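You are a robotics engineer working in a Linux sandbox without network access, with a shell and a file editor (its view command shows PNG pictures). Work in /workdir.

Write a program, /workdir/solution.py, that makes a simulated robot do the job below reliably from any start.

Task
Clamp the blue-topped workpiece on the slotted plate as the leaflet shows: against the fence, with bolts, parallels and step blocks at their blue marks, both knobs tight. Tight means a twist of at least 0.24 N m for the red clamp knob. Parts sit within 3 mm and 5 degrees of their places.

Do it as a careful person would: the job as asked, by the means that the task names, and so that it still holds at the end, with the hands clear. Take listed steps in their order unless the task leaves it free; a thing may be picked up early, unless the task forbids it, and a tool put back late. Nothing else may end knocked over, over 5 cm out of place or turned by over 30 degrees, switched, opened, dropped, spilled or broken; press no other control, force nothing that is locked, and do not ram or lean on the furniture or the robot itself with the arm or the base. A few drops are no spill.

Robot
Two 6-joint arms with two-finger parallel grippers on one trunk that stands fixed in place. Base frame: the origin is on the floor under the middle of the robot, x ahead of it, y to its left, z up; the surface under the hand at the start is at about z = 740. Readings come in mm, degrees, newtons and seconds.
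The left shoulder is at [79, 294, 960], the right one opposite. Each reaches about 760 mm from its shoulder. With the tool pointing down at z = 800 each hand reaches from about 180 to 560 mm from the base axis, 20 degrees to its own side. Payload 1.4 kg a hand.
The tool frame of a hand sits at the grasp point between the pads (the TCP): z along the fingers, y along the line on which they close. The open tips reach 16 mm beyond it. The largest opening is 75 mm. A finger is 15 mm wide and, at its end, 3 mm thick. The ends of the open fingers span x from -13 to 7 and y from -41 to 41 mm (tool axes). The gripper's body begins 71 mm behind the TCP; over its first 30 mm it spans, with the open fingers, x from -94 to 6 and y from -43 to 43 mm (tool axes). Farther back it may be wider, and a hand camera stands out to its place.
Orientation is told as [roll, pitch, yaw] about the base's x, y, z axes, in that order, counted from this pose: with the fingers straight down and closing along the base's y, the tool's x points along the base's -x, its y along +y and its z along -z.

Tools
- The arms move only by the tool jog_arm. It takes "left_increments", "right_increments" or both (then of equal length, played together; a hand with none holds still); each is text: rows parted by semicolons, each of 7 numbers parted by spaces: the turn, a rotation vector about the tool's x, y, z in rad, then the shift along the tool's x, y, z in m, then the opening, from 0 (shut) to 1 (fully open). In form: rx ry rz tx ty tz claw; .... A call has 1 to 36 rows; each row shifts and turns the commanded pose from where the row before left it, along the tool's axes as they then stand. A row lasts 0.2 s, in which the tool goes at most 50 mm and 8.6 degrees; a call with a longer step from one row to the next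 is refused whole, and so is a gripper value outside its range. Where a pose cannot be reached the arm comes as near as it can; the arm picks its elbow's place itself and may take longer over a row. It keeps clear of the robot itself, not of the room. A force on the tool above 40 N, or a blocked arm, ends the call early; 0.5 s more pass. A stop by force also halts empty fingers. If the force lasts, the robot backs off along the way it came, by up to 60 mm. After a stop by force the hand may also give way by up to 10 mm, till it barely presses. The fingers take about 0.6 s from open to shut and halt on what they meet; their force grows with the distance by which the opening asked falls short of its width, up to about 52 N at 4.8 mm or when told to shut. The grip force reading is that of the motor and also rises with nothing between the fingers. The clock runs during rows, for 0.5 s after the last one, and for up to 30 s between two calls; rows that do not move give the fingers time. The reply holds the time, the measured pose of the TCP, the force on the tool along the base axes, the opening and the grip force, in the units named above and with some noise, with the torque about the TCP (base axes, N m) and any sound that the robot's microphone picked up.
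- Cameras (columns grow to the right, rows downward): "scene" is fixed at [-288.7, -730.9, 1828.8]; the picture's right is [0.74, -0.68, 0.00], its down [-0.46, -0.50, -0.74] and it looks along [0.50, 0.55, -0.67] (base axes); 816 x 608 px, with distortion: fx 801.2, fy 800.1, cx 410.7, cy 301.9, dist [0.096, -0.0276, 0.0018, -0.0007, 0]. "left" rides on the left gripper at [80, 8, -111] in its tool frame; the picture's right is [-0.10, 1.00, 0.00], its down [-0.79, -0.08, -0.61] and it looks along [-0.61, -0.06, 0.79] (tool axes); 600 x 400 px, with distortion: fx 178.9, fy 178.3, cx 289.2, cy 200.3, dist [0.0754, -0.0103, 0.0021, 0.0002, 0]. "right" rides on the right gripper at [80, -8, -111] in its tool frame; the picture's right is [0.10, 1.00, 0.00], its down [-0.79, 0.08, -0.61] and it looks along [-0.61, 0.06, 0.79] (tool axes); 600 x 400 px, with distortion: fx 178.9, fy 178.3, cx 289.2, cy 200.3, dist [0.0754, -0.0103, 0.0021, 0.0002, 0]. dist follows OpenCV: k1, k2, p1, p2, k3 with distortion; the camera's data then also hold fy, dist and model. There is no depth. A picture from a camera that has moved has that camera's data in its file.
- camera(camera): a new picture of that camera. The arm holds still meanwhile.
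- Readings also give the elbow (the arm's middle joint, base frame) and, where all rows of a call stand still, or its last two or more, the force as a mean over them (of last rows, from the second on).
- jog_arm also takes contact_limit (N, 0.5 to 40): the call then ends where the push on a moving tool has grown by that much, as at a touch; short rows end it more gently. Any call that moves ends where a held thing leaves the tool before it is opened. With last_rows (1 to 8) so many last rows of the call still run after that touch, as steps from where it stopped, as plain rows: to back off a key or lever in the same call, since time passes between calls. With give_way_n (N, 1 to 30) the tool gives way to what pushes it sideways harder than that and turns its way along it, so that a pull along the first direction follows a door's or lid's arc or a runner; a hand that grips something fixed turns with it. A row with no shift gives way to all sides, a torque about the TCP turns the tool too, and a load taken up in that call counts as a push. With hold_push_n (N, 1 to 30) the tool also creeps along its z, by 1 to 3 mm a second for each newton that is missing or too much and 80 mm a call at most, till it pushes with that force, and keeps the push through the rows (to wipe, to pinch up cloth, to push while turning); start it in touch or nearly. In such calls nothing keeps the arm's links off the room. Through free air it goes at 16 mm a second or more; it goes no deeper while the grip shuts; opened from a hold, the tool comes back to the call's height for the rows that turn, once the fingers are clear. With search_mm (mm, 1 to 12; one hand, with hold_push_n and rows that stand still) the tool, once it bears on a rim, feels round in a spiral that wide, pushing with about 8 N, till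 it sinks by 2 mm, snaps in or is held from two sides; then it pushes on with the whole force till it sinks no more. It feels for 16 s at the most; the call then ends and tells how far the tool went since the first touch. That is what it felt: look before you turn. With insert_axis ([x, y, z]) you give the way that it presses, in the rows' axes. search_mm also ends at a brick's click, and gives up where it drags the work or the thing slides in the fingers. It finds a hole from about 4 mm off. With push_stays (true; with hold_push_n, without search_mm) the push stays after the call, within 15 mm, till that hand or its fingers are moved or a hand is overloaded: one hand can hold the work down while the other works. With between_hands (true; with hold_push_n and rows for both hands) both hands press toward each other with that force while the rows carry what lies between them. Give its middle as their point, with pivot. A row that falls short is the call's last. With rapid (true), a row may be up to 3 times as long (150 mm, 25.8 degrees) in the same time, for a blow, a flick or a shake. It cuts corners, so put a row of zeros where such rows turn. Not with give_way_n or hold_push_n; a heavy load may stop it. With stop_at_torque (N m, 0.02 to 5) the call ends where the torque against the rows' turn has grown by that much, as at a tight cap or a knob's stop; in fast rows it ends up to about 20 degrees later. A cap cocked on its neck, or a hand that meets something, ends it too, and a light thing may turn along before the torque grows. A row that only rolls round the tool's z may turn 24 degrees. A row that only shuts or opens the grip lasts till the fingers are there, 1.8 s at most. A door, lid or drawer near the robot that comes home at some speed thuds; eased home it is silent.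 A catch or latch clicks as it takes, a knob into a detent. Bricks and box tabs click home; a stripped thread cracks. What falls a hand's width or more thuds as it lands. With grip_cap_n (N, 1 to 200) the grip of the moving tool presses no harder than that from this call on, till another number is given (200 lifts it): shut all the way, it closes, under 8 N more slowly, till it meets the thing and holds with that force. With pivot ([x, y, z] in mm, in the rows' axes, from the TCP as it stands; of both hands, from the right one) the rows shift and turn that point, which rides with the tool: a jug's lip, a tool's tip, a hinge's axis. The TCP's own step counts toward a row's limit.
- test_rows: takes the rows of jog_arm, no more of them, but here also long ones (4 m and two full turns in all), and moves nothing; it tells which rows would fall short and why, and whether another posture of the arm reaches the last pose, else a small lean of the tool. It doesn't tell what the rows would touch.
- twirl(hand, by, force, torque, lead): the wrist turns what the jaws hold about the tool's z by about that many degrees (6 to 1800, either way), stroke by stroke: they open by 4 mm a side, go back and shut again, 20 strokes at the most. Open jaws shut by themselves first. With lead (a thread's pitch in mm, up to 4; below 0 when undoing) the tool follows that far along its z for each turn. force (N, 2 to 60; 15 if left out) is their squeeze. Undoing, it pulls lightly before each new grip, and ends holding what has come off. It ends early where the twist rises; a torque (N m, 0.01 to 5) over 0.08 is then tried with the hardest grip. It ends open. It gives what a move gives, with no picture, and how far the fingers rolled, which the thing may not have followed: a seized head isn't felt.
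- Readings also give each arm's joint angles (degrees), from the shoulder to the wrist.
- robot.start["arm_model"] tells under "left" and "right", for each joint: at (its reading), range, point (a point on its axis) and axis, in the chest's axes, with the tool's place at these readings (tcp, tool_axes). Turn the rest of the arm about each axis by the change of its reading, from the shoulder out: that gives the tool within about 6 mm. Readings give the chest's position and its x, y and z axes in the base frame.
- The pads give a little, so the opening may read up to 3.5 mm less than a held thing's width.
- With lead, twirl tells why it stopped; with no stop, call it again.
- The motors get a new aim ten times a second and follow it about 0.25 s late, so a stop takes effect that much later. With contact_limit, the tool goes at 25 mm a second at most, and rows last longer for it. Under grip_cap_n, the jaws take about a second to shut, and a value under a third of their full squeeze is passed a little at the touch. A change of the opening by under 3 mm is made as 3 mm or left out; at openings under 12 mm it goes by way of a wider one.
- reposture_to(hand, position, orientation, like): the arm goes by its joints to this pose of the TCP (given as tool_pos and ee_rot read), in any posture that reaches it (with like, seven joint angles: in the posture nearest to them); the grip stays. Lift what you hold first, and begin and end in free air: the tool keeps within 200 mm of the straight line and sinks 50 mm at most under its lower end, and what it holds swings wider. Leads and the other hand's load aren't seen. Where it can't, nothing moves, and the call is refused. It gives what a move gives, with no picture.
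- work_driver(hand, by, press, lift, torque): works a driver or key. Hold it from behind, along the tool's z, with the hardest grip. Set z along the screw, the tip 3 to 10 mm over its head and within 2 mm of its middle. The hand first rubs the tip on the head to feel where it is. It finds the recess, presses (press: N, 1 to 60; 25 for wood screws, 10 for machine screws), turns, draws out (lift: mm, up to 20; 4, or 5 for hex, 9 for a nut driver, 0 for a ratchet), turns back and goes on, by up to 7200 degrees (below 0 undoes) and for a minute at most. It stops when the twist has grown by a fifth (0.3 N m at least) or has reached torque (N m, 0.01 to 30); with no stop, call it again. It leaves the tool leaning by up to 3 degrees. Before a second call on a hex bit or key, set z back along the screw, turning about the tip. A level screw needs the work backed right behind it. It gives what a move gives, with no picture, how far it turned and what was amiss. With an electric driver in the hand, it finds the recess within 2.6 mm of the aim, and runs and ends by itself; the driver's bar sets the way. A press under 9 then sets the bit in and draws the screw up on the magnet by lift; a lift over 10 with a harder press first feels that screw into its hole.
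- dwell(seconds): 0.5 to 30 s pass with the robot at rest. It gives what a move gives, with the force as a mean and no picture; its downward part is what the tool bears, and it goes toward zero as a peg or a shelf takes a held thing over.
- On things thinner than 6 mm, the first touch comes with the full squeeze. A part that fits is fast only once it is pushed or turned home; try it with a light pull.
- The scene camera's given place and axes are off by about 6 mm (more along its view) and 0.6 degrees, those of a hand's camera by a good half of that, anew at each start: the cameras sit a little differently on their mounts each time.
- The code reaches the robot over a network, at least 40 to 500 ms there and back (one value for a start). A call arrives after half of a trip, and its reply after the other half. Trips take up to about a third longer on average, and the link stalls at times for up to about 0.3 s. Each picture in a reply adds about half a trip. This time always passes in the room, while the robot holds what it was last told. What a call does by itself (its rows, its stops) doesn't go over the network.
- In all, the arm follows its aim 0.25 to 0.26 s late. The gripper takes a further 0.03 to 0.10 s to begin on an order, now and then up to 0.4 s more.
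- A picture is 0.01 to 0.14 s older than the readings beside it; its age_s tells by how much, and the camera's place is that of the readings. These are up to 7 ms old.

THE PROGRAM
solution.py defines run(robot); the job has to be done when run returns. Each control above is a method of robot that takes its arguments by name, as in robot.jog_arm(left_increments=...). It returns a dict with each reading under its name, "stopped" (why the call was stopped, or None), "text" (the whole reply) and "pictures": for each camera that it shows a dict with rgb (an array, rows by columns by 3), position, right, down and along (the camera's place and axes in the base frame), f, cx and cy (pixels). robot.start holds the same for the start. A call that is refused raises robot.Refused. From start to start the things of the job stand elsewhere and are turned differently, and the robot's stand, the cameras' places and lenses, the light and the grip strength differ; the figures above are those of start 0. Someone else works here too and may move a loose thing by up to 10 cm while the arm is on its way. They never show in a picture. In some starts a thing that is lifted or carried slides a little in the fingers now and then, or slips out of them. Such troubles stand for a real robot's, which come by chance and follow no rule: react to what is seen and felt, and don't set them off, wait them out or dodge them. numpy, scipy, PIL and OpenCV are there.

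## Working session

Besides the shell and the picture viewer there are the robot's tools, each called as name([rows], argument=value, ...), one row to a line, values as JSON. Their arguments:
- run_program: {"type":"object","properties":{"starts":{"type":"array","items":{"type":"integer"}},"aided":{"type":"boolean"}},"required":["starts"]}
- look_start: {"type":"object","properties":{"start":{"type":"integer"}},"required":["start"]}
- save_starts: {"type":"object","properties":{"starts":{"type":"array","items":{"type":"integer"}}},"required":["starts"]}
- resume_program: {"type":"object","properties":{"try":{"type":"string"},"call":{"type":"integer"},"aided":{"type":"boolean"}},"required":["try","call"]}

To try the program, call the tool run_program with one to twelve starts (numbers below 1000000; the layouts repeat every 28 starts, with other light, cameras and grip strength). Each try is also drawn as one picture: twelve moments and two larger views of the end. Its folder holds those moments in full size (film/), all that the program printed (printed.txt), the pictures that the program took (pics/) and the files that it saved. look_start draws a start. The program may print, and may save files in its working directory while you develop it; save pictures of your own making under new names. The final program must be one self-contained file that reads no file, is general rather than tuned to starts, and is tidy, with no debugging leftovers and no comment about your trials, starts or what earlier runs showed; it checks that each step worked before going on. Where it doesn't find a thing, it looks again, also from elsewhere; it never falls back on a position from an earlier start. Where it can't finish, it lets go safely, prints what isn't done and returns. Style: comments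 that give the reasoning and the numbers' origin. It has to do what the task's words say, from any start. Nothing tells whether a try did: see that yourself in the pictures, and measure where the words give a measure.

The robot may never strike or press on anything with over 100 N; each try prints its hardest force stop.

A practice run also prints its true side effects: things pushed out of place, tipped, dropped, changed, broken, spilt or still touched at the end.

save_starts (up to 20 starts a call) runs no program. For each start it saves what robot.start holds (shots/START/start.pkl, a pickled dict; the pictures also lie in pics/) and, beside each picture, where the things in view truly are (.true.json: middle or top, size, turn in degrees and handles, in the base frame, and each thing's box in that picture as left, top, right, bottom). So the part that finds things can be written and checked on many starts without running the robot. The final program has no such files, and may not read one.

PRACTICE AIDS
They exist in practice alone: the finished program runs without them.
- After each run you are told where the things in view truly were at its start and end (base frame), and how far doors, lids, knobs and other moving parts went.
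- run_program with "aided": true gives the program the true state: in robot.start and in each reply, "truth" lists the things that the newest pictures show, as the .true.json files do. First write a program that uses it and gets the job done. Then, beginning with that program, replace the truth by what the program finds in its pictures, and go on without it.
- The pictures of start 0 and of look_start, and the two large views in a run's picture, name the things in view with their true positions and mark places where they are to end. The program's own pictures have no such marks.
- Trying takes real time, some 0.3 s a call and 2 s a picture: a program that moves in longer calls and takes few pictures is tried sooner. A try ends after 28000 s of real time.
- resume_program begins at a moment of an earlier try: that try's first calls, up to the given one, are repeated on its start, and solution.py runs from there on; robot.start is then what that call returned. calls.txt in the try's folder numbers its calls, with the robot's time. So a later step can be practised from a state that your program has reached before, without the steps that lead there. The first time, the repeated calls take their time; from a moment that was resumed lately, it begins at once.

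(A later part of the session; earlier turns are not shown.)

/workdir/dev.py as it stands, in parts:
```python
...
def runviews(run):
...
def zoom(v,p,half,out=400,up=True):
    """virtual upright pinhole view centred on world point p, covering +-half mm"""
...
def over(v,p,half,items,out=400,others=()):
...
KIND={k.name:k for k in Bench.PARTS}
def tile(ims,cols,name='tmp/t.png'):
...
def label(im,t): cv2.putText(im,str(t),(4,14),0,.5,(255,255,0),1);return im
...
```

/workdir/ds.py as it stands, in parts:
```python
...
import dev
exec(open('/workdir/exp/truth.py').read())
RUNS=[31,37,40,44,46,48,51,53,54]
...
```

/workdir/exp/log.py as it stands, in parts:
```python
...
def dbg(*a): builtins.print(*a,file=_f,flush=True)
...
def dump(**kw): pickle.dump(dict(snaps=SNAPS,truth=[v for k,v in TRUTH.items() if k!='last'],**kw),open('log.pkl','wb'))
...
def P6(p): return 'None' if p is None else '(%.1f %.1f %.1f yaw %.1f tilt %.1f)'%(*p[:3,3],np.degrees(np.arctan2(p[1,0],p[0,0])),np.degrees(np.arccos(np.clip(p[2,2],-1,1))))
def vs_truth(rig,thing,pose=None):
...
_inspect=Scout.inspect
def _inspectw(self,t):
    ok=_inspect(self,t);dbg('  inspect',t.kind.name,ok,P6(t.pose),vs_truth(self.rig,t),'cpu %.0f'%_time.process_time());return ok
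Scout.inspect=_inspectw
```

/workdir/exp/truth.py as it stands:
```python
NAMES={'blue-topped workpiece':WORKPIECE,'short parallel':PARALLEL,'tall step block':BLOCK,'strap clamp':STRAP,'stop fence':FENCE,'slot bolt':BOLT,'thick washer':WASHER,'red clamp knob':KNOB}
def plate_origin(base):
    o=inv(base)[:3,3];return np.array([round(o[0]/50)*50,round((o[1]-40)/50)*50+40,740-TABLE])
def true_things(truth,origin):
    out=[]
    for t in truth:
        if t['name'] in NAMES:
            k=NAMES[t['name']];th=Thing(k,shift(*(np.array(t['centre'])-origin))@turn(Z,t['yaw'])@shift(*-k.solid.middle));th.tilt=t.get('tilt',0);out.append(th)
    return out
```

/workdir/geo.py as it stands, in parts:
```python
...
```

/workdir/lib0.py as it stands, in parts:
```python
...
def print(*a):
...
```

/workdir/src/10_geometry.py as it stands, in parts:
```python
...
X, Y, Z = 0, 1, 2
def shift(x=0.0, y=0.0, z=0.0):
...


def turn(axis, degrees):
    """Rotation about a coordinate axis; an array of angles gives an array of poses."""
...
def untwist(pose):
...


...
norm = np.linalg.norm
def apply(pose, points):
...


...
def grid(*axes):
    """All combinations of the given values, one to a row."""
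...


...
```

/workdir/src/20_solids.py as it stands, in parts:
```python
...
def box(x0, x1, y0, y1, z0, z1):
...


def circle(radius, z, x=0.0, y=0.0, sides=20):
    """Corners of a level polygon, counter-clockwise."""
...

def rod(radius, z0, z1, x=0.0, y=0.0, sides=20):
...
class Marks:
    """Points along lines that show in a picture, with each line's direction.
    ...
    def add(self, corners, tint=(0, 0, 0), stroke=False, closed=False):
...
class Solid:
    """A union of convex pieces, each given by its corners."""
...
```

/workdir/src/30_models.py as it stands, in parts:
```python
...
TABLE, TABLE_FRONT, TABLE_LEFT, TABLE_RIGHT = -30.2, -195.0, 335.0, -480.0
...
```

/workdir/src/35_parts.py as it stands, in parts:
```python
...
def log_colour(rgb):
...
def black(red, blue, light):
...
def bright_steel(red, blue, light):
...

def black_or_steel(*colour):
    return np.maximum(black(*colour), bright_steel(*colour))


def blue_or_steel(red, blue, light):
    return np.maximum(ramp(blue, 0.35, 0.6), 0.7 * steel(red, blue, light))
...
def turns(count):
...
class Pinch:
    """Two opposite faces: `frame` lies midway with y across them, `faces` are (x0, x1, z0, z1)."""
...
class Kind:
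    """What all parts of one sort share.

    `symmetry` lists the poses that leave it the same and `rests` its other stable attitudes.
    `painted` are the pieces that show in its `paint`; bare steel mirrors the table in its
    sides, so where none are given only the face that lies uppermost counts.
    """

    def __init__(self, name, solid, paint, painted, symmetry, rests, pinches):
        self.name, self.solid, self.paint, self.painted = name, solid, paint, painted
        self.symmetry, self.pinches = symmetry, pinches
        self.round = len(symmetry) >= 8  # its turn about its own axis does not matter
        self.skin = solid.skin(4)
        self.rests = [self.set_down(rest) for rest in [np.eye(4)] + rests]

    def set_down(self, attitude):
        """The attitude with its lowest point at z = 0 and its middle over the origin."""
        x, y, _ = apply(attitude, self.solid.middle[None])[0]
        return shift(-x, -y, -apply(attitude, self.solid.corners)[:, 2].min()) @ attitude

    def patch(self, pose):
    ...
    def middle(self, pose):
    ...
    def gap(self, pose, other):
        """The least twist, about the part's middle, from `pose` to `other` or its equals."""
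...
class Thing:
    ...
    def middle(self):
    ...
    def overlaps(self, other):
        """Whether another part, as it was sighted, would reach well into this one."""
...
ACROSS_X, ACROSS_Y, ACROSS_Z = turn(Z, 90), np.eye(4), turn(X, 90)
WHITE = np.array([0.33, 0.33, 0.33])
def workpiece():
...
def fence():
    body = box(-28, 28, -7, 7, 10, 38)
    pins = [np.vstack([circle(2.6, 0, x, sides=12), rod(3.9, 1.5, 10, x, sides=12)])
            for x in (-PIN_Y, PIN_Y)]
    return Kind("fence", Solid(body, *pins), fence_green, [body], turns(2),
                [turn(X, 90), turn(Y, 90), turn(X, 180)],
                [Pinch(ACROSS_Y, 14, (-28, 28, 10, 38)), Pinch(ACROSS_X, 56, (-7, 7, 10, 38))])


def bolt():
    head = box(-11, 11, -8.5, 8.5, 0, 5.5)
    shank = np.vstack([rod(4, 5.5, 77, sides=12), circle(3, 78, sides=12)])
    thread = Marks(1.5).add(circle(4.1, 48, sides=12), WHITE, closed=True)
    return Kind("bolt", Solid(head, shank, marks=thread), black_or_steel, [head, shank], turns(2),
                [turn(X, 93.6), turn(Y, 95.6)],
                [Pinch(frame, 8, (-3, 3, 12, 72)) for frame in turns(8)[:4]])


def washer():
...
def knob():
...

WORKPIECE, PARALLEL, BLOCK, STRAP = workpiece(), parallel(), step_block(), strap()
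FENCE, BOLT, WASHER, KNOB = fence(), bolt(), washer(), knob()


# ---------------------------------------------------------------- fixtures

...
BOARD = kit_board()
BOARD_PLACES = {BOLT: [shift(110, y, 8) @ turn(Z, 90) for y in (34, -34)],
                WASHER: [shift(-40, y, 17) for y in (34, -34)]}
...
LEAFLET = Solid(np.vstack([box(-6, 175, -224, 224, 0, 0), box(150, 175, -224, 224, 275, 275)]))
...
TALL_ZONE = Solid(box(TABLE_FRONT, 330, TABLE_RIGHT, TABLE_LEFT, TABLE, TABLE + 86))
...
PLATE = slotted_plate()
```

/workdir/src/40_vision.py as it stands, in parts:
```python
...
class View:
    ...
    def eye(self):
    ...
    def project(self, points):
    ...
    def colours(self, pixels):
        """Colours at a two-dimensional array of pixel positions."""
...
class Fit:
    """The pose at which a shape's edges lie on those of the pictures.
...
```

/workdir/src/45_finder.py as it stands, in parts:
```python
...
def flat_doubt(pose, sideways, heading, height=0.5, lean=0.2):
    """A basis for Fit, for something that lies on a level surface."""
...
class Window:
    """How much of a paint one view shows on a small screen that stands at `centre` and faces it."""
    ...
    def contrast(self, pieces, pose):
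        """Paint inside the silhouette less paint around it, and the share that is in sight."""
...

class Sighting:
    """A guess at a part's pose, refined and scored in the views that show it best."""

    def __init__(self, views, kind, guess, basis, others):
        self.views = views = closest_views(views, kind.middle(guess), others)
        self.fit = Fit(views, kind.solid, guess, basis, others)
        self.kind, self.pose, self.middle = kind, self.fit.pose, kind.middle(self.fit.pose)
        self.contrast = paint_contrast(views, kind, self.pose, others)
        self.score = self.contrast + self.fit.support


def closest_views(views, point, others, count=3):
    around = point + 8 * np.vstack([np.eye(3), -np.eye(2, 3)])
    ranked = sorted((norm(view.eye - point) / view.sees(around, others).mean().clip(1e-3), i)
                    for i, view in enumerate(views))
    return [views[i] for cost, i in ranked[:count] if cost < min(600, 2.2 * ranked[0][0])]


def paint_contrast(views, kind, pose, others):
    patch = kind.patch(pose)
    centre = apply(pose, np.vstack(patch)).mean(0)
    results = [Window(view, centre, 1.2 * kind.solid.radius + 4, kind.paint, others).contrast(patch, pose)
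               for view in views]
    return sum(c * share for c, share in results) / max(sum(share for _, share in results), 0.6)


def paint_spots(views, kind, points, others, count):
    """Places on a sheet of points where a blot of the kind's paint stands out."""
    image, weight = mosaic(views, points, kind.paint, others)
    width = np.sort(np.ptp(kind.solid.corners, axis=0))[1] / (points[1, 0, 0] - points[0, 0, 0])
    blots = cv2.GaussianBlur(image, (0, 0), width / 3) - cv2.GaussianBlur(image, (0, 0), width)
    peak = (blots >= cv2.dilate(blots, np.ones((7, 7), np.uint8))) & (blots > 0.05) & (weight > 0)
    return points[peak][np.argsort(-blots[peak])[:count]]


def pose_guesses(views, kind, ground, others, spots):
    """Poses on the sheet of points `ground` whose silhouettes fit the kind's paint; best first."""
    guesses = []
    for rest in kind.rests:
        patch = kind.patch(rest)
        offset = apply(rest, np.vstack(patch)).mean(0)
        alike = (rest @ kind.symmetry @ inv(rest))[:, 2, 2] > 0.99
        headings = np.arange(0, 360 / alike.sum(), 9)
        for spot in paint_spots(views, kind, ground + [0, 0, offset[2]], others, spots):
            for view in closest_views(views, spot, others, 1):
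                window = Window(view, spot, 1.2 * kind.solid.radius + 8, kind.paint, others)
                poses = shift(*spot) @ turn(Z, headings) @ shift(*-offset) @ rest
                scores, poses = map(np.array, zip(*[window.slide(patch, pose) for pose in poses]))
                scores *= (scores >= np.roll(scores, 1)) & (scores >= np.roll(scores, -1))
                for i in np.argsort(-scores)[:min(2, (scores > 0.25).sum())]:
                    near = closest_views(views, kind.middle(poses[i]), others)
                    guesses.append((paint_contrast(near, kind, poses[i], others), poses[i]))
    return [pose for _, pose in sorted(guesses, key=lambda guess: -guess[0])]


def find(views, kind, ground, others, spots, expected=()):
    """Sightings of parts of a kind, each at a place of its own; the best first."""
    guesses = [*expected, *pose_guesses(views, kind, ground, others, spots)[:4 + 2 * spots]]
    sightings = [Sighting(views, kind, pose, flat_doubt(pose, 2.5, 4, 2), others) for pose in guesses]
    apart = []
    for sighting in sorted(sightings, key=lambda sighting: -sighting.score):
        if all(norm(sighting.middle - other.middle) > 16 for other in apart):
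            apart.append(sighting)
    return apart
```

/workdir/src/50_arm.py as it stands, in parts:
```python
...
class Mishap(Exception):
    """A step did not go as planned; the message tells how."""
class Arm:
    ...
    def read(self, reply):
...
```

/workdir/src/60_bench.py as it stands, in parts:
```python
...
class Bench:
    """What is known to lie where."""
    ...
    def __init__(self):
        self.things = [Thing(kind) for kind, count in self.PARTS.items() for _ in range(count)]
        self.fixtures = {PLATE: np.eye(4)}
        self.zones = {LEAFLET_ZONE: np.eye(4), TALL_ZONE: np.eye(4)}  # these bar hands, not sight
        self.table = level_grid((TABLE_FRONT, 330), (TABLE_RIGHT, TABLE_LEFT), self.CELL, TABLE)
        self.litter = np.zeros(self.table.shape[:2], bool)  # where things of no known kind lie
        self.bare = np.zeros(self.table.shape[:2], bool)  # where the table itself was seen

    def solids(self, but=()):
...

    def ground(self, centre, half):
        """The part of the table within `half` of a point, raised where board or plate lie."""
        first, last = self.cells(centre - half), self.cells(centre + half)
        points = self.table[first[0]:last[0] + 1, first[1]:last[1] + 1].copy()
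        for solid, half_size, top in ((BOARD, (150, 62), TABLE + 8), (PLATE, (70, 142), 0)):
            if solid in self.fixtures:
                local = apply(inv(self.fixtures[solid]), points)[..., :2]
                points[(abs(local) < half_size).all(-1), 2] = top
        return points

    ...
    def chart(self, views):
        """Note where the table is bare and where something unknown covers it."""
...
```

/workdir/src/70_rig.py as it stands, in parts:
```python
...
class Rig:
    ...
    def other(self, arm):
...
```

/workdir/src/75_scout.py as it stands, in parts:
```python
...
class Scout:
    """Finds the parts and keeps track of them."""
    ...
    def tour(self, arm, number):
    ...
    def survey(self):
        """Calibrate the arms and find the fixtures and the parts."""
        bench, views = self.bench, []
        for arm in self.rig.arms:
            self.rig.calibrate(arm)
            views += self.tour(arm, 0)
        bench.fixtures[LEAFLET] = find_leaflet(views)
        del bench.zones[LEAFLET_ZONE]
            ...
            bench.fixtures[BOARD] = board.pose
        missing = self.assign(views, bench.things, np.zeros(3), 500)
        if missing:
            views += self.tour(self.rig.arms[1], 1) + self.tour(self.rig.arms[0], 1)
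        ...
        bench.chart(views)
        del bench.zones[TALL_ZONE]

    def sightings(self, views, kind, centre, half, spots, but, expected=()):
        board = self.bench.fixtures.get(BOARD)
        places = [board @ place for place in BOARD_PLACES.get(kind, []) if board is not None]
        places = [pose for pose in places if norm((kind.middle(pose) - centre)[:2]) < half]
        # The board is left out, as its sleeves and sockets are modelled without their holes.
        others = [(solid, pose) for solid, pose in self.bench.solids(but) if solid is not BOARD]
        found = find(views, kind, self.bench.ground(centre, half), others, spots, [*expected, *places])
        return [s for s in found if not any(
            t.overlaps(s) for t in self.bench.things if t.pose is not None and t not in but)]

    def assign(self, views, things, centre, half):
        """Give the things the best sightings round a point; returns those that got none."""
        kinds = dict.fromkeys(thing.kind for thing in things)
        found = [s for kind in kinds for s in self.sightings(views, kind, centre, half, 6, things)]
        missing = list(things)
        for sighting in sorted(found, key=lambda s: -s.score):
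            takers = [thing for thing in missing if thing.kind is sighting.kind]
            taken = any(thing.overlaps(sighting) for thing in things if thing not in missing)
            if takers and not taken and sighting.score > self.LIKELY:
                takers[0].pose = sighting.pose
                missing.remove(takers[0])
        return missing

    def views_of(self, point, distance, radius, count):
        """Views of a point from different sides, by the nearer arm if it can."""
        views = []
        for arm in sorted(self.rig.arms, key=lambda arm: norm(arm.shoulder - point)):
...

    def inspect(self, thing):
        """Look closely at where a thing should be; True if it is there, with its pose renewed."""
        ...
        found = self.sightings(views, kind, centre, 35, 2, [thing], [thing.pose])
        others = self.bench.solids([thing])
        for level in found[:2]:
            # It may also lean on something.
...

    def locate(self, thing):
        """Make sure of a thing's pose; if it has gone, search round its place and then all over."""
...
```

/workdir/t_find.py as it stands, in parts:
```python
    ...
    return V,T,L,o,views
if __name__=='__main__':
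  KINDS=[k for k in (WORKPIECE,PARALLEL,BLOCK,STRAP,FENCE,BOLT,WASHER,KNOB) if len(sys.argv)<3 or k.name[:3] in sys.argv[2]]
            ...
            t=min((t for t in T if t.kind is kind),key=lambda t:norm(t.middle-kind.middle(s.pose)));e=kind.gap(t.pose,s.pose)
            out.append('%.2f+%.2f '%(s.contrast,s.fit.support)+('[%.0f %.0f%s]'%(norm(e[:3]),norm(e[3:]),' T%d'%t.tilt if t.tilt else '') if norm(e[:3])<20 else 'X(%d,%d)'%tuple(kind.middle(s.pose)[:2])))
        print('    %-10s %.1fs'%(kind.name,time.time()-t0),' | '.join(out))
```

View /workdir/tmp/t.png

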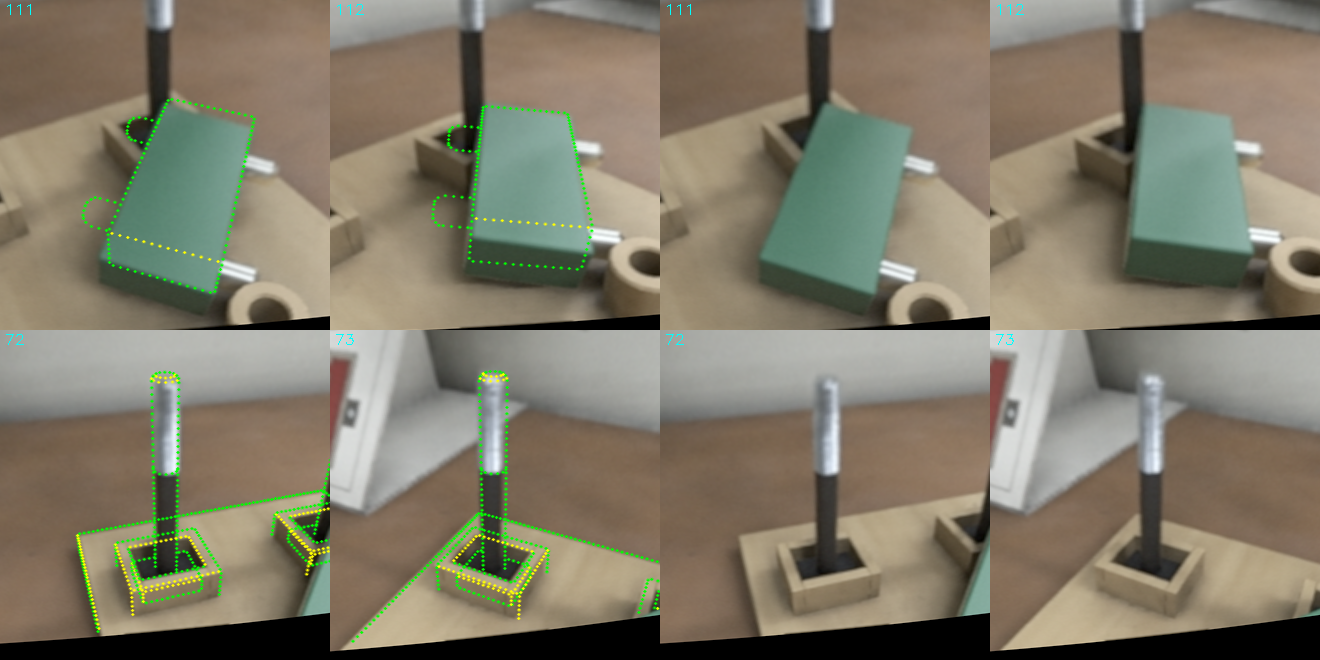

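```bash
cd /workdir && python - <<'E'
p='src/35_parts.py';s=open(p).read()
s=s.replace('''def black_or_steel(*colour):
    return np.maximum(black(*colour), bright_steel(*colour))


''','')
s=s.replace('''    `painted` are the pieces that show in its `paint`; bare steel mirrors the table in its
    sides, so where none are given only the face that lies uppermost counts.
    """

    def __init__(self, name, solid, paint, painted, symmetry, rests, pinches):
        self.name, self.solid, self.paint, self.painted = name, solid, paint, painted
        self.symmetry, self.pinches = symmetry, pinches
''','''    `painted` are the pieces that show in its `paint`; bare steel mirrors the table in its
    sides, so where none are given only the face that lies uppermost counts. `shiny` are bright
    pieces that tell its ends apart.
    """

    def __init__(self, name, solid, paint, painted, symmetry, rests, pinches, shiny=()):
        self.name, self.solid, self.paint, self.painted = name, solid, paint, painted
        self.symmetry, self.pinches, self.shiny = symmetry, pinches, shiny
''')
s=s.replace('''Pinch(ACROSS_X, 56, (-7, 7, 10, 38))])''','''Pinch(ACROSS_X, 56, (-7, 7, 10, 38))], pins)''')
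s=s.replace('''    return Kind("bolt", Solid(head, shank, marks=thread), black_or_steel, [head, shank], turns(2),
                [turn(X, 93.6), turn(Y, 95.6)],
                [Pinch(frame, 8, (-3, 3, 12, 72)) for frame in turns(8)[:4]])''','''    return Kind("bolt", Solid(head, shank, marks=thread), black, [head, rod(4, 5.5, 48)], turns(2),
                [turn(X, 93.6), turn(Y, 95.6)],
                [Pinch(frame, 8, (-3, 3, 12, 72)) for frame in turns(8)[:4]], [rod(4, 48, 78)])''')
open(p,'w').write(s)

p='src/45_finder.py';s=open(p).read()
a=s.index("class Sighting:");b=s.index("def closest_views")
s=s[:a]+'''class Sighting:
    """A guess at a part's pose, refined and scored in the views that show it best."""

    def __init__(self, views, kind, guess, basis, others, odds=0.0):
        views = closest_views(views, kind.middle(guess), others)
        # The guess may be turned about the part's middle rather than about its foot.
        swing = np.cross(kind.solid.middle, np.radians(basis[3:]), axisb=0, axisc=0)
        self.fit = Fit(views, kind.solid, guess, basis + np.vstack([swing, 0 * swing]), others)
        self.kind, self.pose, self.middle = kind, self.fit.pose, kind.middle(self.fit.pose)
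        self.contrast = paint_contrast(views, kind.patch(self.pose), kind.paint, self.pose, others)
        if kind.shiny:
            self.contrast += 0.5 * paint_contrast(views, kind.shiny, bright_steel, self.pose, others)
        # Most parts stand upright, so other attitudes must be clearly better to win.
        upright = abs((self.pose @ kind.symmetry)[:, 2, 2].max() - 1) < 0.1
        self.score = self.contrast + self.fit.support + odds - (0 if upright else 0.08)


'''+s[b:]
a=s.index("def paint_contrast");b=s.index("def paint_spots")
s=s[:a]+'''def paint_contrast(views, patch, paint, pose, others):
    corners = apply(pose, np.vstack(patch))
    half = 1.2 * norm(corners - corners.mean(0), axis=1).max() + 6
    results = [Window(view, corners.mean(0), half, paint, others).contrast(patch, pose)
               for view in views]
    return sum(c * share for c, share in results) / max(sum(share for _, share in results), 0.6)


'''+s[b:]
s=s.replace("guesses.append((paint_contrast(near, kind, poses[i], others), poses[i]))","guesses.append((paint_contrast(near, patch, kind.paint, poses[i], others), poses[i]))")
a=s.index("def find(views")
s=s[:a]+'''def find(views, kind, ground, others, spots, expected=(), seats=()):
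    """Sightings of parts of a kind, each at a place of its own; the best first.

    `expected` are poses from earlier sightings, `seats` those that a socket or peg prescribes.
    """
    guesses = [*expected, *pose_guesses(views, kind, ground, others, spots)[:4 + 2 * spots]]
    found = [Sighting(views, kind, pose, flat_doubt(pose, 2.5, 4, 2), others) for pose in guesses]
    # A part may also lean on something; six free numbers fit better by chance, hence the odds.
    found += [Sighting(views, kind, s.pose, flat_doubt(s.pose, 3, 4, 4, 9), others, -0.15)
              for s in sorted(found, key=lambda s: -s.score)[:4]]
    found += [Sighting(views, kind, pose, flat_doubt(pose, 1.5, 1, 1), others, 0.25) for pose in seats]
    apart = []
    for sighting in sorted(found, key=lambda sighting: -sighting.score):
        if all(norm(sighting.middle - other.middle) > 16 for other in apart):
            apart.append(sighting)
    return apart
'''
open(p,'w').write(s)

p='src/75_scout.py';s=open(p).read()
a=s.index("        board = self.bench.fixtures.get(BOARD)");b=s.index("        return [s for s in found if not any(")
s=s[:a]+'''        board = self.bench.fixtures.get(BOARD)
        seats = [board @ place for place in BOARD_PLACES.get(kind, []) if board is not None]
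        seats = [pose for pose in seats if norm((kind.middle(pose) - centre)[:2]) < half]
        found = find(views, kind, self.bench.ground(centre, half), self.bench.solids(but), spots,
                     expected, seats)
'''+s[b:]
a=s.index("        others = self.bench.solids([thing])\n        for level");b=s.index("    def locate")
s=s[:a]+'''        there = bool(found) and found[0].score > self.SURE
        if there:
            thing.pose = found[0].pose
        return there

'''+s[b:]
open(p,'w').write(s)
E
cat > t_insp.py <<'E'
from dev import *
import re,types
exec(open('/workdir/exp/truth.py').read())
def bench_at(s):
    b=Bench()
    for t,(n,p) in zip(b.things,s['things']): t.pose=p
    for n,k in(('board',BOARD),('leaflet',LEAFLET)):
        if s['fixtures'][n] is not None: b.fixtures[k]=s['fixtures'][n]
    return b
if __name__=='__main__':
 for run in sys.argv[1:]:
  L,get=runviews(run);o=plate_origin(L['snaps'][-1]['base']);T=true_things(L['truth'],o)
  txt=open(f'runs/{run}/dbg.txt').read();last=None
  def rep(s):
    t=min((t for t in T if t.kind is s.kind),key=lambda t:norm(t.middle-s.middle));e=s.kind.gap(t.pose,s.pose)
    return '%.2f(%.2f+%.2f)'%(s.score,s.contrast,s.fit.support)+('[%.0f %.0f%s]'%(norm(t.middle-s.middle),norm(e[3:]),' T%d'%t.tilt if t.tilt else '') if norm(t.middle-s.middle)<20 else 'X(%d,%d)'%tuple(s.middle[:2]))
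  n0=int(re.search(r'sightings bolt \[\d+, \d+, (\d+)\]',txt).group(1))
  views=[get(s['n']) for s in L['snaps'] if s['n']<=n0 and s['brown'].any()]
  b=bench_at(L['snaps'][-1]);sc=Scout(types.SimpleNamespace(bench=b))
  for k in Bench.PARTS:
    t0=time.time();S=sc.sightings(views,k,np.zeros(3),500,6,b.things);print(run[4:],'%-10s %.1fs'%(k.name,time.time()-t0),' | '.join(rep(s) for s in S[:Bench.PARTS[k]+1]))
  for m in re.finditer(r'sightings ([a-z ]+) \[(\d+), (\d+)\].*\n  inspect.*?\(([-\d.]+) ([-\d.]+)',txt):
    k=KIND[m.group(1)];vs=[get(int(m.group(i))) for i in(2,3)];b=bench_at(vs[0].info);sc=Scout(types.SimpleNamespace(bench=b))
    t=min((t for t in b.things if t.kind is k and t.pose is not None),key=lambda t:norm(t.pose[:2,3]-[float(m.group(4)),float(m.group(5))]))
    S=sc.sightings(vs,k,t.middle,35,2,[t],[t.pose]);print('    close',k.name,' | '.join(rep(s) for s in S[:2]))
E
export OMP_NUM_THREADS=1; (python t_insp.py 017_start53 > tmp/c1.txt 2>&1 &) ; python t_insp.py 017_start9 > tmp/c2.txt 2>&1; sleep 12; cat tmp/c1.txt tmp/c2.txt
```

```text
start53 bolt       3.3s 1.31(0.66+0.40)[1 1] | 1.30(0.57+0.48)[1 1] | 0.56(0.43+0.21)X(-3,-479)
start53 fence      3.7s 1.58(1.14+0.67)[6 81 T80] | 0.81(0.72+0.32)X(134,-309)
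start53 parallel   2.7s 1.35(0.87+0.62)[3 12] | 1.32(0.77+0.55)[0 0] | 1.30(0.83+0.47)X(274,-268)
start53 workpiece  4.1s 1.23(0.77+0.46)[3 0] | 0.45(0.34+0.19)X(-97,295)
start53 step block 3.3s 1.60(0.82+0.78)[1 0] | 1.34(0.80+0.54)[2 1] | 0.97(0.66+0.39)X(150,-2)
start53 strap      4.9s 1.31(0.76+0.55)[1 0] | 1.27(0.79+0.48)[1 1] | 0.86(0.54+0.33)X(155,-3)
start53 washer     1.1s 1.37(0.51+0.61)[1 0] | 1.06(0.20+0.60)[1 0] | 0.59(0.33+0.27)X(321,-270)
start53 knob       3.7s 1.09(0.65+0.44)[1 0] | 0.95(0.49+0.47)[1 0] | 0.46(0.40+0.13)X(40,-118)
    close bolt 0.36(0.38+0.06)X(203,248) | 0.31(0.17+0.14)X(215,242)
    close bolt 0.27(0.31+0.04)X(194,157) | 0.16(-0.02+0.26)X(202,137)
    close bolt 0.32(0.04+0.51)X(204,176) | 0.30(0.03+0.36)X(200,146)
    close bolt 1.16(0.52+0.39)[0 1] | 0.16(0.11+0.13)X(238,-314)
    close bolt 1.20(0.51+0.44)[1 0] | 0.57(0.25+0.32)[19 21]
    close bolt 1.27(0.63+0.38)[1 1] | 0.54(0.39+0.23)X(215,-239)
    close bolt 0.43(0.25+0.26)X(63,-77)
    close bolt 0.29(0.25+0.26)X(60,-104) | -0.08(0.00+0.00)X(48,-139)
    close bolt 1.22(0.60+0.37)[1 1] | 0.56(0.24+0.32)[11 70]
    close bolt 1.21(0.61+0.35)[1 1] | 0.59(0.23+0.36)[12 87]
    close fence 1.21(1.08+0.36)[2 80 T80] | 0.34(0.23+0.19)X(126,-282)
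    close washer 1.46(0.64+0.56)[1 0]
    close washer 1.36(0.53+0.59)[2 0]
    close knob 1.15(0.65+0.50)[1 0]
    close knob 1.11(0.62+0.49)[2 0]
    close parallel 1.34(0.82+0.52)[1 0] | 0.92(0.59+0.34)[17 0]
    close parallel 1.35(0.82+0.53)[1 0] | 0.59(0.54+0.13)X(-116,69)
    close workpiece 1.44(0.82+0.62)[1 0] | 0.22(0.23+0.07)X(-141,314)
    close step block 1.30(0.79+0.52)[1 0] | 0.92(0.68+0.32)[20 135]
    close step block 1.29(0.73+0.56)[1 0] | 0.82(0.62+0.28)[20 135]
    close strap 1.68(0.86+0.82)[0 0]
    close strap 1.50(0.86+0.64)[1 0]
start9 bolt       3.4s 1.63(0.92+0.45)[2 1] | 1.59(0.89+0.44)[3 2] | 0.57(0.42+0.15)X(33,207)
start9 fence      3.4s 1.20(0.70+0.65)X(-69,-393) | 1.11(0.80+0.46)[2 14 T13]
start9 parallel   2.5s 1.35(0.88+0.47)[0 1] | 1.08(0.59+0.71)X(62,-100) | 0.69(0.20+0.57)X(222,214)
start9 workpiece  3.4s 1.30(0.68+0.62)[1 0] | 0.69(0.41+0.36)X(101,-483)
start9 step block 3.1s 1.28(0.79+0.49)[0 1] | 0.81(0.64+0.25)X(267,283) | 0.80(0.47+0.33)X(31,246)
start9 strap      4.6s 1.45(0.83+0.62)[0 0] | 1.21(0.76+0.45)[3 1]
start9 washer     0.9s 1.48(0.54+0.69)[3 0] | 1.32(0.61+0.46)[4 0] | 0.50(0.38+0.12)X(114,-474)
start9 knob       3.6s 1.16(0.62+0.53)[1 0] | 0.92(0.52+0.40)[5 0] | 0.60(0.51+0.17)X(48,-120)
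    close bolt 1.34(0.77+0.32)[1 0] | 0.53(0.41+0.20)X(160,-311)
    close bolt 0.22(0.19+0.11)X(-67,-60) | 0.22(0.03+0.27)X(-65,-91)
    close bolt 1.42(0.77+0.40)[2 0] | 0.60(0.44+0.24)X(151,-248)
    close bolt 1.44(0.79+0.39)[2 2] | 0.53(0.39+0.22)X(149,-184)
    close bolt 1.46(0.82+0.39)[1 2] | 0.64(0.47+0.25)X(160,-224)
    close fence 1.11(0.84+0.42)[1 13 T13] | 0.42(0.38+0.12)X(91,-203)
    close washer 1.43(0.62+0.57)[2 0]
    close washer 1.55(0.76+0.54)[1 0]
    close knob 1.33(0.76+0.57)[1 0]
    close knob 1.36(0.76+0.60)[1 0]
    close parallel 1.35(0.83+0.53)[1 0] | 0.63(0.39+0.32)X(-25,206)
    close parallel 0.95(0.55+0.47)X(60,-99) | 0.88(0.44+0.52)X(51,-73)
    close workpiece 1.32(0.75+0.57)[1 0] | 0.29(0.24+0.13)X(-169,206)
    close step block 1.08(0.74+0.34)[2 0] | 0.67(0.50+0.25)X(116,118)
    close step block 1.02(0.72+0.30)[2 0] | 0.73(0.68+0.13)X(266,287)
    close strap 1.49(0.85+0.64)[1 0]
    close strap 1.27(0.83+0.44)[4 0] | 0.93(0.57+0.44)[14 90]
```

```bash
cd /workdir && python - <<'E'
from t_insp import *
ims=[]
for run,p in (('017_start53',(274,-268,-22)),('017_start9',(-69,-393,-20)),('017_start9',(267,283,-10)),('017_start9',(72,-198,-10))):
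    L,get=runviews(run);p=np.array(p,float)
    vs=closest_views([get(s['n']) for s in L['snaps'] if s['brown'].any()],p,[],2)
    ims+=[label(zoom(v,p,70,330)[0],v.n) for v in vs]
tile(ims,4)
E
```

```text
(no output)
```

View /workdir/tmp/t.png

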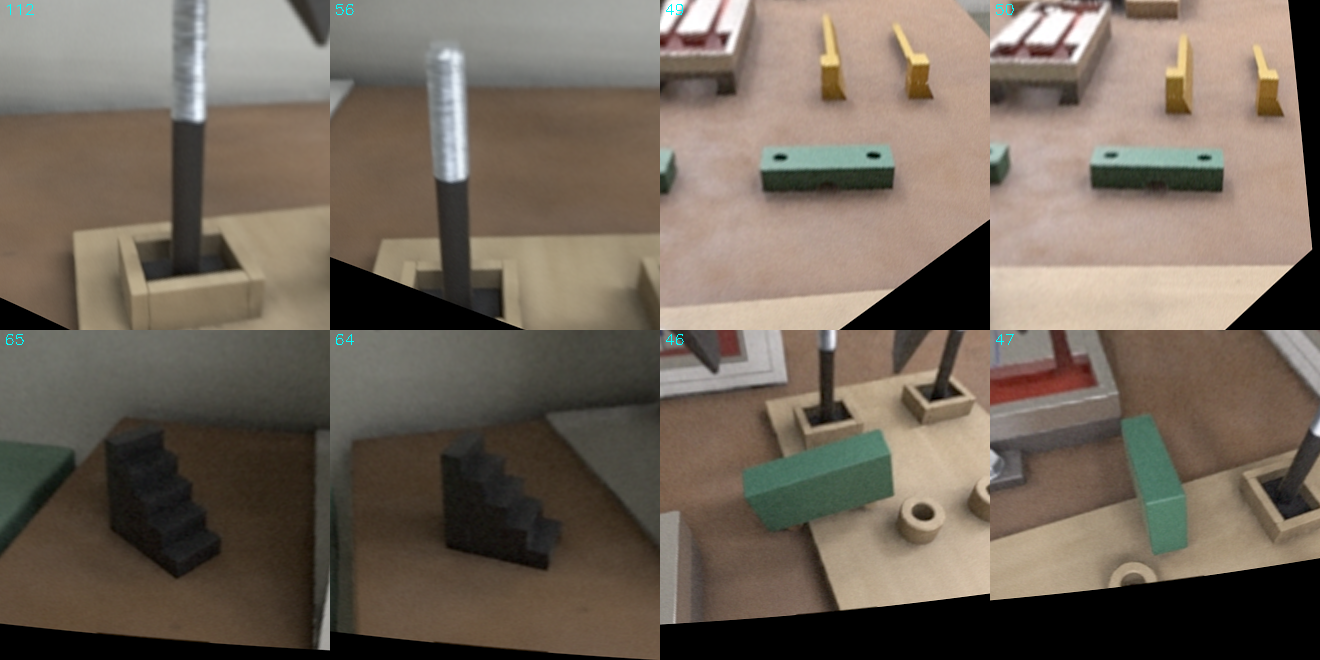

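```bash
cd /workdir && python - <<'E'
p='src/35_parts.py';s=open(p).read()
s=s.replace('''WORKPIECE, PARALLEL, BLOCK, STRAP = workpiece()''','''def bearing_cap():
    """Another job's part, which is easily taken for the fence."""
    body, holes = box(-28, 28, -8.5, 8.5, 0, 12), Marks(1.5)
    for x in (-20, 20):
        holes.add(circle(3, 12, x, sides=12), -WHITE, closed=True)
    return Kind("bearing cap", Solid(body, marks=holes), fence_green, [body], turns(2), [], [])


WORKPIECE, PARALLEL, BLOCK, STRAP = workpiece()''')
s=s.replace("FENCE, BOLT, WASHER, KNOB = fence(), bolt(), washer(), knob()","FENCE, BOLT, WASHER, KNOB, CAP = fence(), bolt(), washer(), knob(), bearing_cap()")
open(p,'w').write(s)

p='src/60_bench.py';s=open(p).read()
s=s.replace('''    def ground(self, centre, half):
        """The part of the table within `half` of a point, raised where board or plate lie."""''','''    def ground(self, centre, half):
        """The part of the table within `half` of a point, raised where the board lies, and
        where the plate does once anything can have fallen on it."""''')
s=s.replace('''((BOARD, (150, 62), TABLE + 8), (PLATE, (70, 142), 0)):
            if solid in self.fixtures:''','''((BOARD, (150, 62), TABLE + 8), (PLATE, (70, 142), 0)):
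            if solid in self.fixtures and (solid is BOARD or self.begun):''')
s=s.replace('''        self.fixtures = {PLATE: np.eye(4)}
''','''        self.begun = False
        self.fixtures = {PLATE: np.eye(4)}
''')
open(p,'w').write(s)

p='src/75_scout.py';s=open(p).read()
a=s.index("        missing = self.assign(views, bench.things");b=s.index("        if missing:")
s=s[:a]+'''        # The bolts come first, as their shiny ends look like other parts lying behind them.
        bolts = [thing for thing in bench.things if thing.kind is BOLT]
        missing = self.assign(views, bolts, np.zeros(3), 500)
        missing += self.assign(views, [t for t in bench.things if t not in bolts], np.zeros(3), 500)
'''+s[b:]
s=s.replace('''        del bench.zones[TALL_ZONE]
''','''        del bench.zones[TALL_ZONE]
        bench.begun = True
''')
a=s.index("    def assign(");b=s.index("    def views_of")
s=s[:a]+'''    def assign(self, views, things, centre, half):
        """Give the things the best sightings round a point; returns those that got none."""
        missing, seen = list(things), []
        if any(thing.kind is FENCE for thing in things):
            missing += [Thing(CAP), Thing(CAP)]
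        kinds = dict.fromkeys(thing.kind for thing in missing)
        found = [s for kind in kinds for s in self.sightings(views, kind, centre, half, 6, things)]
        for sighting in sorted(found, key=lambda s: -s.score):
            takers = [thing for thing in missing if thing.kind is sighting.kind]
            if takers and sighting.score > self.LIKELY and not any(t.overlaps(sighting) for t in seen):
                takers[0].pose = sighting.pose
                missing.remove(takers[0])
                seen.append(takers[0])
        return [thing for thing in missing if thing in things]

'''+s[b:]
a=s.index("    def inspect(")
s=s[:a]+'''    def inspect(self, thing, sure):
        """Look closely at where a thing should be, and renew its pose; None if it is not there."""
        kind, centre = thing.kind, thing.middle
        views = self.views_of(centre, 140, kind.solid.radius, 2)
        found = self.sightings(views, kind, centre, 35, 2, [thing], [thing.pose])
        thing.pose = found[0].pose if found and found[0].score > sure else None
        for rival in (STRAP, BLOCK, CAP):
            if thing.pose is not None and rival.paint is kind.paint and rival is not kind:
                if any(s.score > found[0].score and thing.overlaps(s)
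                       for s in self.sightings(views, rival, thing.middle, 25, 1, [thing])):
                    thing.pose = None

    def locate(self, thing):
        """Make sure of a thing's pose; if it has gone, search round its place and then all over."""
        last = None if thing.pose is None else thing.middle
        for attempt in range(5):
            if attempt in (1, 2) and last is not None:
                views = self.views_of(last * [1, 1, 0] + [0, 0, TABLE], 170 + 50 * attempt, 90, 3)
                self.assign(views, [thing], last, 150)
            elif attempt:
                views = [view for arm in self.rig.arms for view in self.tour(arm, attempt)]
                self.assign(views, [thing], np.zeros(3), 500)
            if thing.pose is not None:
                self.inspect(thing, self.SURE - 0.04 * attempt)
            if thing.pose is not None:
                return
        raise Mishap(f"a {thing.kind.name} was not found")
'''
open(p,'w').write(s)
p='exp/log.py';s=open(p).read()
s=s.replace("""def _inspectw(self,t):
    ok=_inspect(self,t);dbg('  inspect',t.kind.name,ok,P6(t.pose),vs_truth(self.rig,t),'cpu %.0f'%_time.process_time());return ok""","""def _inspectw(self,t,*a):
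    _inspect(self,t,*a);dbg('  inspect',t.kind.name,P6(t.pose),vs_truth(self.rig,t),'cpu %.0f'%_time.process_time())""")
open(p,'w').write(s)
E
cat > t_asg.py <<'E'
from t_insp import *
for run in sys.argv[1:]:
  L,get=runviews(run);o=plate_origin(L['snaps'][-1]['base']);T=true_things(L['truth'],o)
  txt=open(f'runs/{run}/dbg.txt').read()
  n0=int(re.search(r'sightings bolt \[\d+, \d+, (\d+)\]',txt).group(1))
  views=[get(s['n']) for s in L['snaps'] if s['n']<=n0 and s['brown'].any()]
  b=bench_at(L['snaps'][-1]);sc=Scout(types.SimpleNamespace(bench=b))
  for t in b.things: t.pose=None
  S0=Scout.sightings
  def sw(self,views,kind,*a):
    S=S0(self,views,kind,*a)
    if kind in(CAP,FENCE,PARALLEL): print('   ',kind.name,' | '.join('%.2f %s'%(s.score,s.middle.round()) for s in S[:4]))
    return S
  Scout.sightings=sw
  t0=time.time();sc.assign(views,b.things[:2],np.zeros(3),500);sc.assign(views,b.things[2:],np.zeros(3),500);Scout.sightings=S0
  print(run,'%.0fs'%(time.time()-t0),[(t.kind.name[:4],None if t.pose is None else int(min(norm(u.middle-t.middle) for u in T if u.kind is t.kind))) for t in b.things])
  b.chart(views);im=np.zeros(b.litter.shape+(3,),'u1');im[b.bare]=(0,90,0);im[b.litter]=(0,0,255);cv2.imwrite(f'tmp/lit_{run[-2:]}.png',cv2.resize(im[::-1,::-1],None,fx=2,fy=2,interpolation=0))
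  pickle.dump(dict(litter=b.litter,bare=b.bare,things=[(t.kind.name,t.pose) for t in b.things],fixtures=L['snaps'][-1]['fixtures']),open(f'tmp/bench_{run}.pkl','wb'))
E
export OMP_NUM_THREADS=1; (python t_asg.py 017_start53 017_start44 > tmp/c1.txt 2>&1 &) ; python t_asg.py 017_start9 > tmp/c2.txt 2>&1; sleep 30; cat tmp/c1.txt tmp/c2.txt; python -c "
import cv2,numpy as np
cv2.imwrite('tmp/t.png',np.hstack([cv2.imread(f'tmp/lit_{r}.png') for r in('44','t9')]))"
```

```text
    fence 1.59 [ 153. -322.  -13.] | 0.81 [ 134. -310.    2.] | 0.69 [  25. -406.  -24.] | 0.67 [ -70. -404.  -23.]
    parallel 1.35 [-24. 299. -25.] | 1.32 [-146.  102.  -22.] | 0.73 [ 143. -492.  -22.] | 0.57 [ 161. -489.  -23.]
    bearing cap 1.31 [ -70. -395.  -24.] | 1.27 [  25. -395.  -22.] | 0.76 [ 170. -323.  -15.] | 0.46 [   6. -415.  -23.]
017_start53 26s [('bolt', 0), ('bolt', 1), ('fenc', 5), ('para', 2), ('para', 0), ('work', 2), ('step', 0), ('step', 2), ('stra', 0), ('stra', 0), ('wash', 1), ('wash', 1), ('knob', 0), ('knob', 0)]
    fence 1.22 [  24. -348.  -11.] | 0.85 [-125. -424.  -10.] | 0.73 [  26. -394.  -25.] | 0.70 [-144. -409.   -3.]
    parallel 1.42 [-111.  143.  -22.] | 1.22 [-45. 241. -22.] | 0.88 [185. -97. -21.] | 0.80 [ 186. -169.  -21.]
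    bearing cap 1.30 [  26. -394.  -24.] | 1.26 [-119. -431.  -27.] | 0.42 [  54. -376.  -24.] | 0.36 [  28. -341.  -23.]
017_start44 27s [('bolt', 0), ('bolt', 0), ('fenc', 0), ('para', 0), ('para', 0), ('work', 1), ('step', 0), ('step', 0), ('stra', 0), ('stra', 0), ('wash', 0), ('wash', 0), ('knob', 0), ('knob', 1)]
    fence 1.20 [ -69. -394.   -8.] | 1.11 [  71. -200.   -8.] | 0.66 [  26. -395.  -24.] | 0.61 [ -67. -403.  -23.]
    parallel 1.35 [-49. 206. -22.] | 0.51 [-210.  333.  -25.] | 0.49 [  46. -427.    5.] | 0.45 [-132.   91.  -25.]
    bearing cap 1.29 [ -69. -398.  -24.] | 1.24 [  26. -398.  -23.] | 0.73 [  69. -201.  -15.] | 0.71 [  67. -184.  -23.]
017_start9 25s [('bolt', 2), ('bolt', 2), ('fenc', 1), ('para', 0), ('para', None), ('work', 0), ('step', 0), ('step', 20), ('stra', 0), ('stra', 3), ('wash', 3), ('wash', 3), ('knob', 1), ('knob', 4)]
```

View /workdir/tmp/t.png

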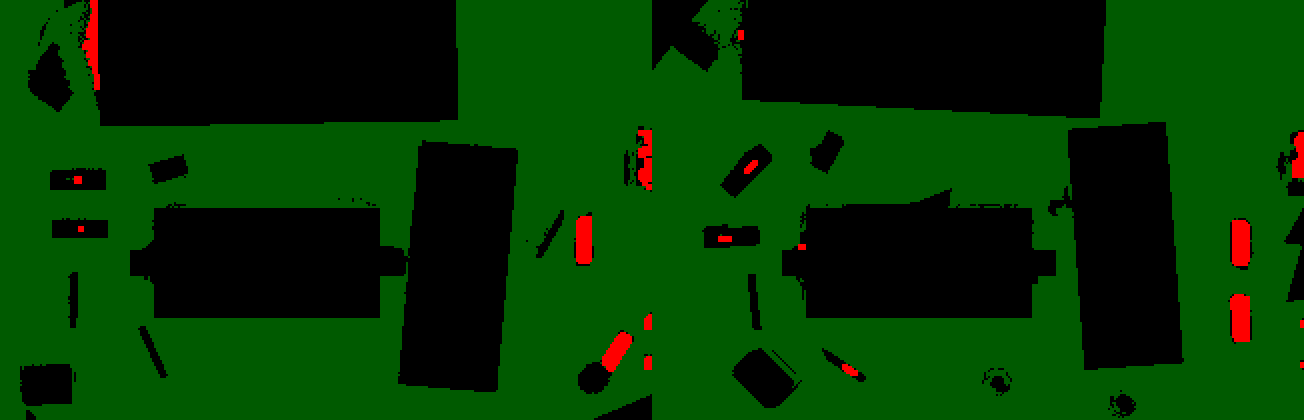

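```bash
cd /workdir && python - <<'E'
from t_insp import *
ims=[]
L,get=runviews('017_start9');p=np.array((-132,101,-14.),float)
vs=closest_views([get(s['n']) for s in L['snaps'] if s['brown'].any() and s['n']<33],p,[],4)
pose=shift(-132,101,TABLE)@turn(Z,-33)
for v in vs:
    ims+=[label(zoom(v,p,60,330)[0],v.n)]
    P=apply(pose,grid([0],np.linspace(-30,30,5),[16]))[None];print(v.n,norm(v.eye-p),(log_colour(v.colours(v.project(P)))-v.brown)[0].round(2).tolist())
tile(ims,4)
E
```

```text
9 206.6570349923695 [[-0.24, 0.17, 0.09], [-0.23, 0.14, 0.32], [-0.23, 0.12, 0.47], [-0.23, 0.11, 0.48], [-0.23, 0.12, 0.5]]
32 279.05945049334485 [[-0.24, 0.15, 0.65], [-0.22, 0.15, 0.5], [-0.23, 0.16, 0.55], [-0.23, 0.16, 0.62], [-0.24, 0.17, -0.34]]
11 301.8942683789305 [[-0.26, 0.24, 1.26], [-0.27, 0.24, 1.26], [-0.27, 0.24, 1.27], [-0.27, 0.24, 1.26], [-0.27, 0.24, 1.25]]
13 291.3710447743034 [[-0.22, 0.2, -0.76], [-0.26, 0.17, -0.84], [-0.23, 0.2, 0.65], [-0.24, 0.19, 0.67], [-0.23, 0.19, 0.65]]
```

View /workdir/tmp/t.png

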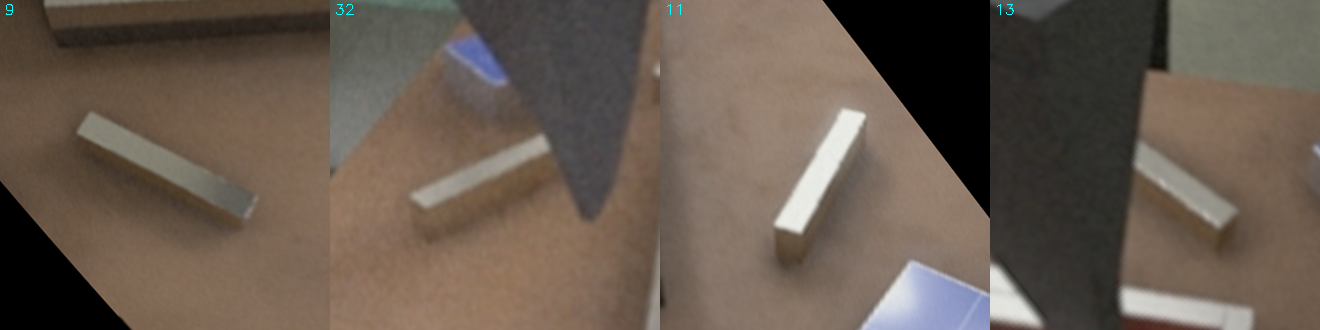

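```bash
cd /workdir && python - <<'E'
from t_insp import *
run='017_start9';L,get=runviews(run)
txt=open(f'runs/{run}/dbg.txt').read();n0=int(re.search(r'sightings bolt \[\d+, \d+, (\d+)\]',txt).group(1))
views=[get(s['n']) for s in L['snaps'] if s['n']<=n0 and s['brown'].any()];print([v.n for v in views])
b=bench_at(L['snaps'][-1]);others=b.solids(b.things[2:]);g=b.ground(np.zeros(3),500)
print(paint_spots(views,PARALLEL,g+[0,0,16],others,12))
G=pose_guesses(views,PARALLEL,g,others,6)
for p in G[:20]:
    s=Sighting(views,PARALLEL,p,flat_doubt(p,2.5,4,2),others);print(PARALLEL.middle(p),untwist(p)[3:],'%.2f %.2f'%(s.contrast,s.fit.support),s.middle)
E
```

```text
[9, 10, 11, 12, 13, 22, 23, 24, 25, 26]
[[ -22.5 -225.    -6.2]
 [ -17.5 -295.    -6.2]
 [ -27.5  207.5  -14.2]
 [ 192.5  -15.   -14.2]
 [ -72.5  202.5  -14.2]
 [ 195.    32.5  -14.2]
 [ -57.5  205.   -14.2]
 [ 192.5  -57.5  -14.2]
 [-117.5  122.5  -14.2]
 [-145.    80.   -14.2]
 [ 197.5   82.5  -14.2]
 [ 190.  -110.   -14.2]]
[-45.89 206.61 -22.2 ] [ 0.  0. 99.] 0.88 0.47 [-48.59 206.07 -22.28]
[-56.01 204.77 -22.2 ] [ 0.  0. 99.] 0.88 0.47 [-48.66 206.06 -22.29]
[-190.11  305.91  -25.2 ] [ 0. 90.  0.] 0.44 0.05 [-189.66  306.43  -25.43]
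[  46.21 -427.99    4.8 ] [90.  0.  0.] 0.49 0.08 [  46.04 -427.04    4.8 ]
[-47.41 200.86 -25.2 ] [-75.86  64.79  75.86] 0.65 0.23 [-48.38 203.29 -19.43]
[  67.35 -111.28    4.8 ] [76.87 55.85 55.85] -0.01 0.16 [  61.1  -110.99    5.89]
[-135.37   93.17  -25.2 ] [-106.65   34.65  106.65] 0.46 0.06 [-131.87   91.11  -25.37]
[-41.69 201.52 -25.2 ] [-75.86  64.79  75.86] 0.57 0.39 [-46.94 205.56 -24.7 ]
[-209.76  333.38  -25.2 ] [-69.28  69.28  69.28] 0.39 0.20 [-209.91  333.28  -25.1 ]
[  46.21 -427.99    4.8 ] [ 41.77 100.84 100.84] 0.38 0.05 [  45.73 -427.54    4.39]
[ 318.71 -258.98    4.8 ] [  9.65 122.59 122.59] 0.36 0.01 [ 318.17 -258.92    4.37]
[ 320.6  -257.74    4.8 ] [73.3  62.61 62.61] 0.26 0.02 [ 320.72 -257.87    4.92]
[195.14  16.43 -22.2 ] [0. 0. 0.] 0.03 0.27 [198.55  18.37 -15.47]
[193.94   0.74 -22.2 ] [0. 0. 0.] 0.03 0.29 [198.04   1.4  -15.56]
[108.   -74.47   4.8 ] [90.  0.  0.] 0.24 0.07 [107.66 -75.29   4.79]
[110.46 -77.17   4.8 ] [64.79 75.86 75.86] 0.13 0.05 [109.28 -83.14   4.24]
[-198.34  310.78    4.8 ] [64.79 75.86 75.86] 0.16 0.04 [-199.11  310.88    5.68]
[218.14 290.89   4.8 ] [73.3  62.61 62.61] 0.10 0.03 [217.75 290.1    4.2 ]
[216.82 292.72   4.8 ] [88.18 21.17 21.17] 0.11 0.13 [216.1  294.3    3.34]
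[ 67.16 -88.38   4.8 ] [90.  0.  0.] 0.17 0.17 [ 65.11 -88.17   5.06]
```

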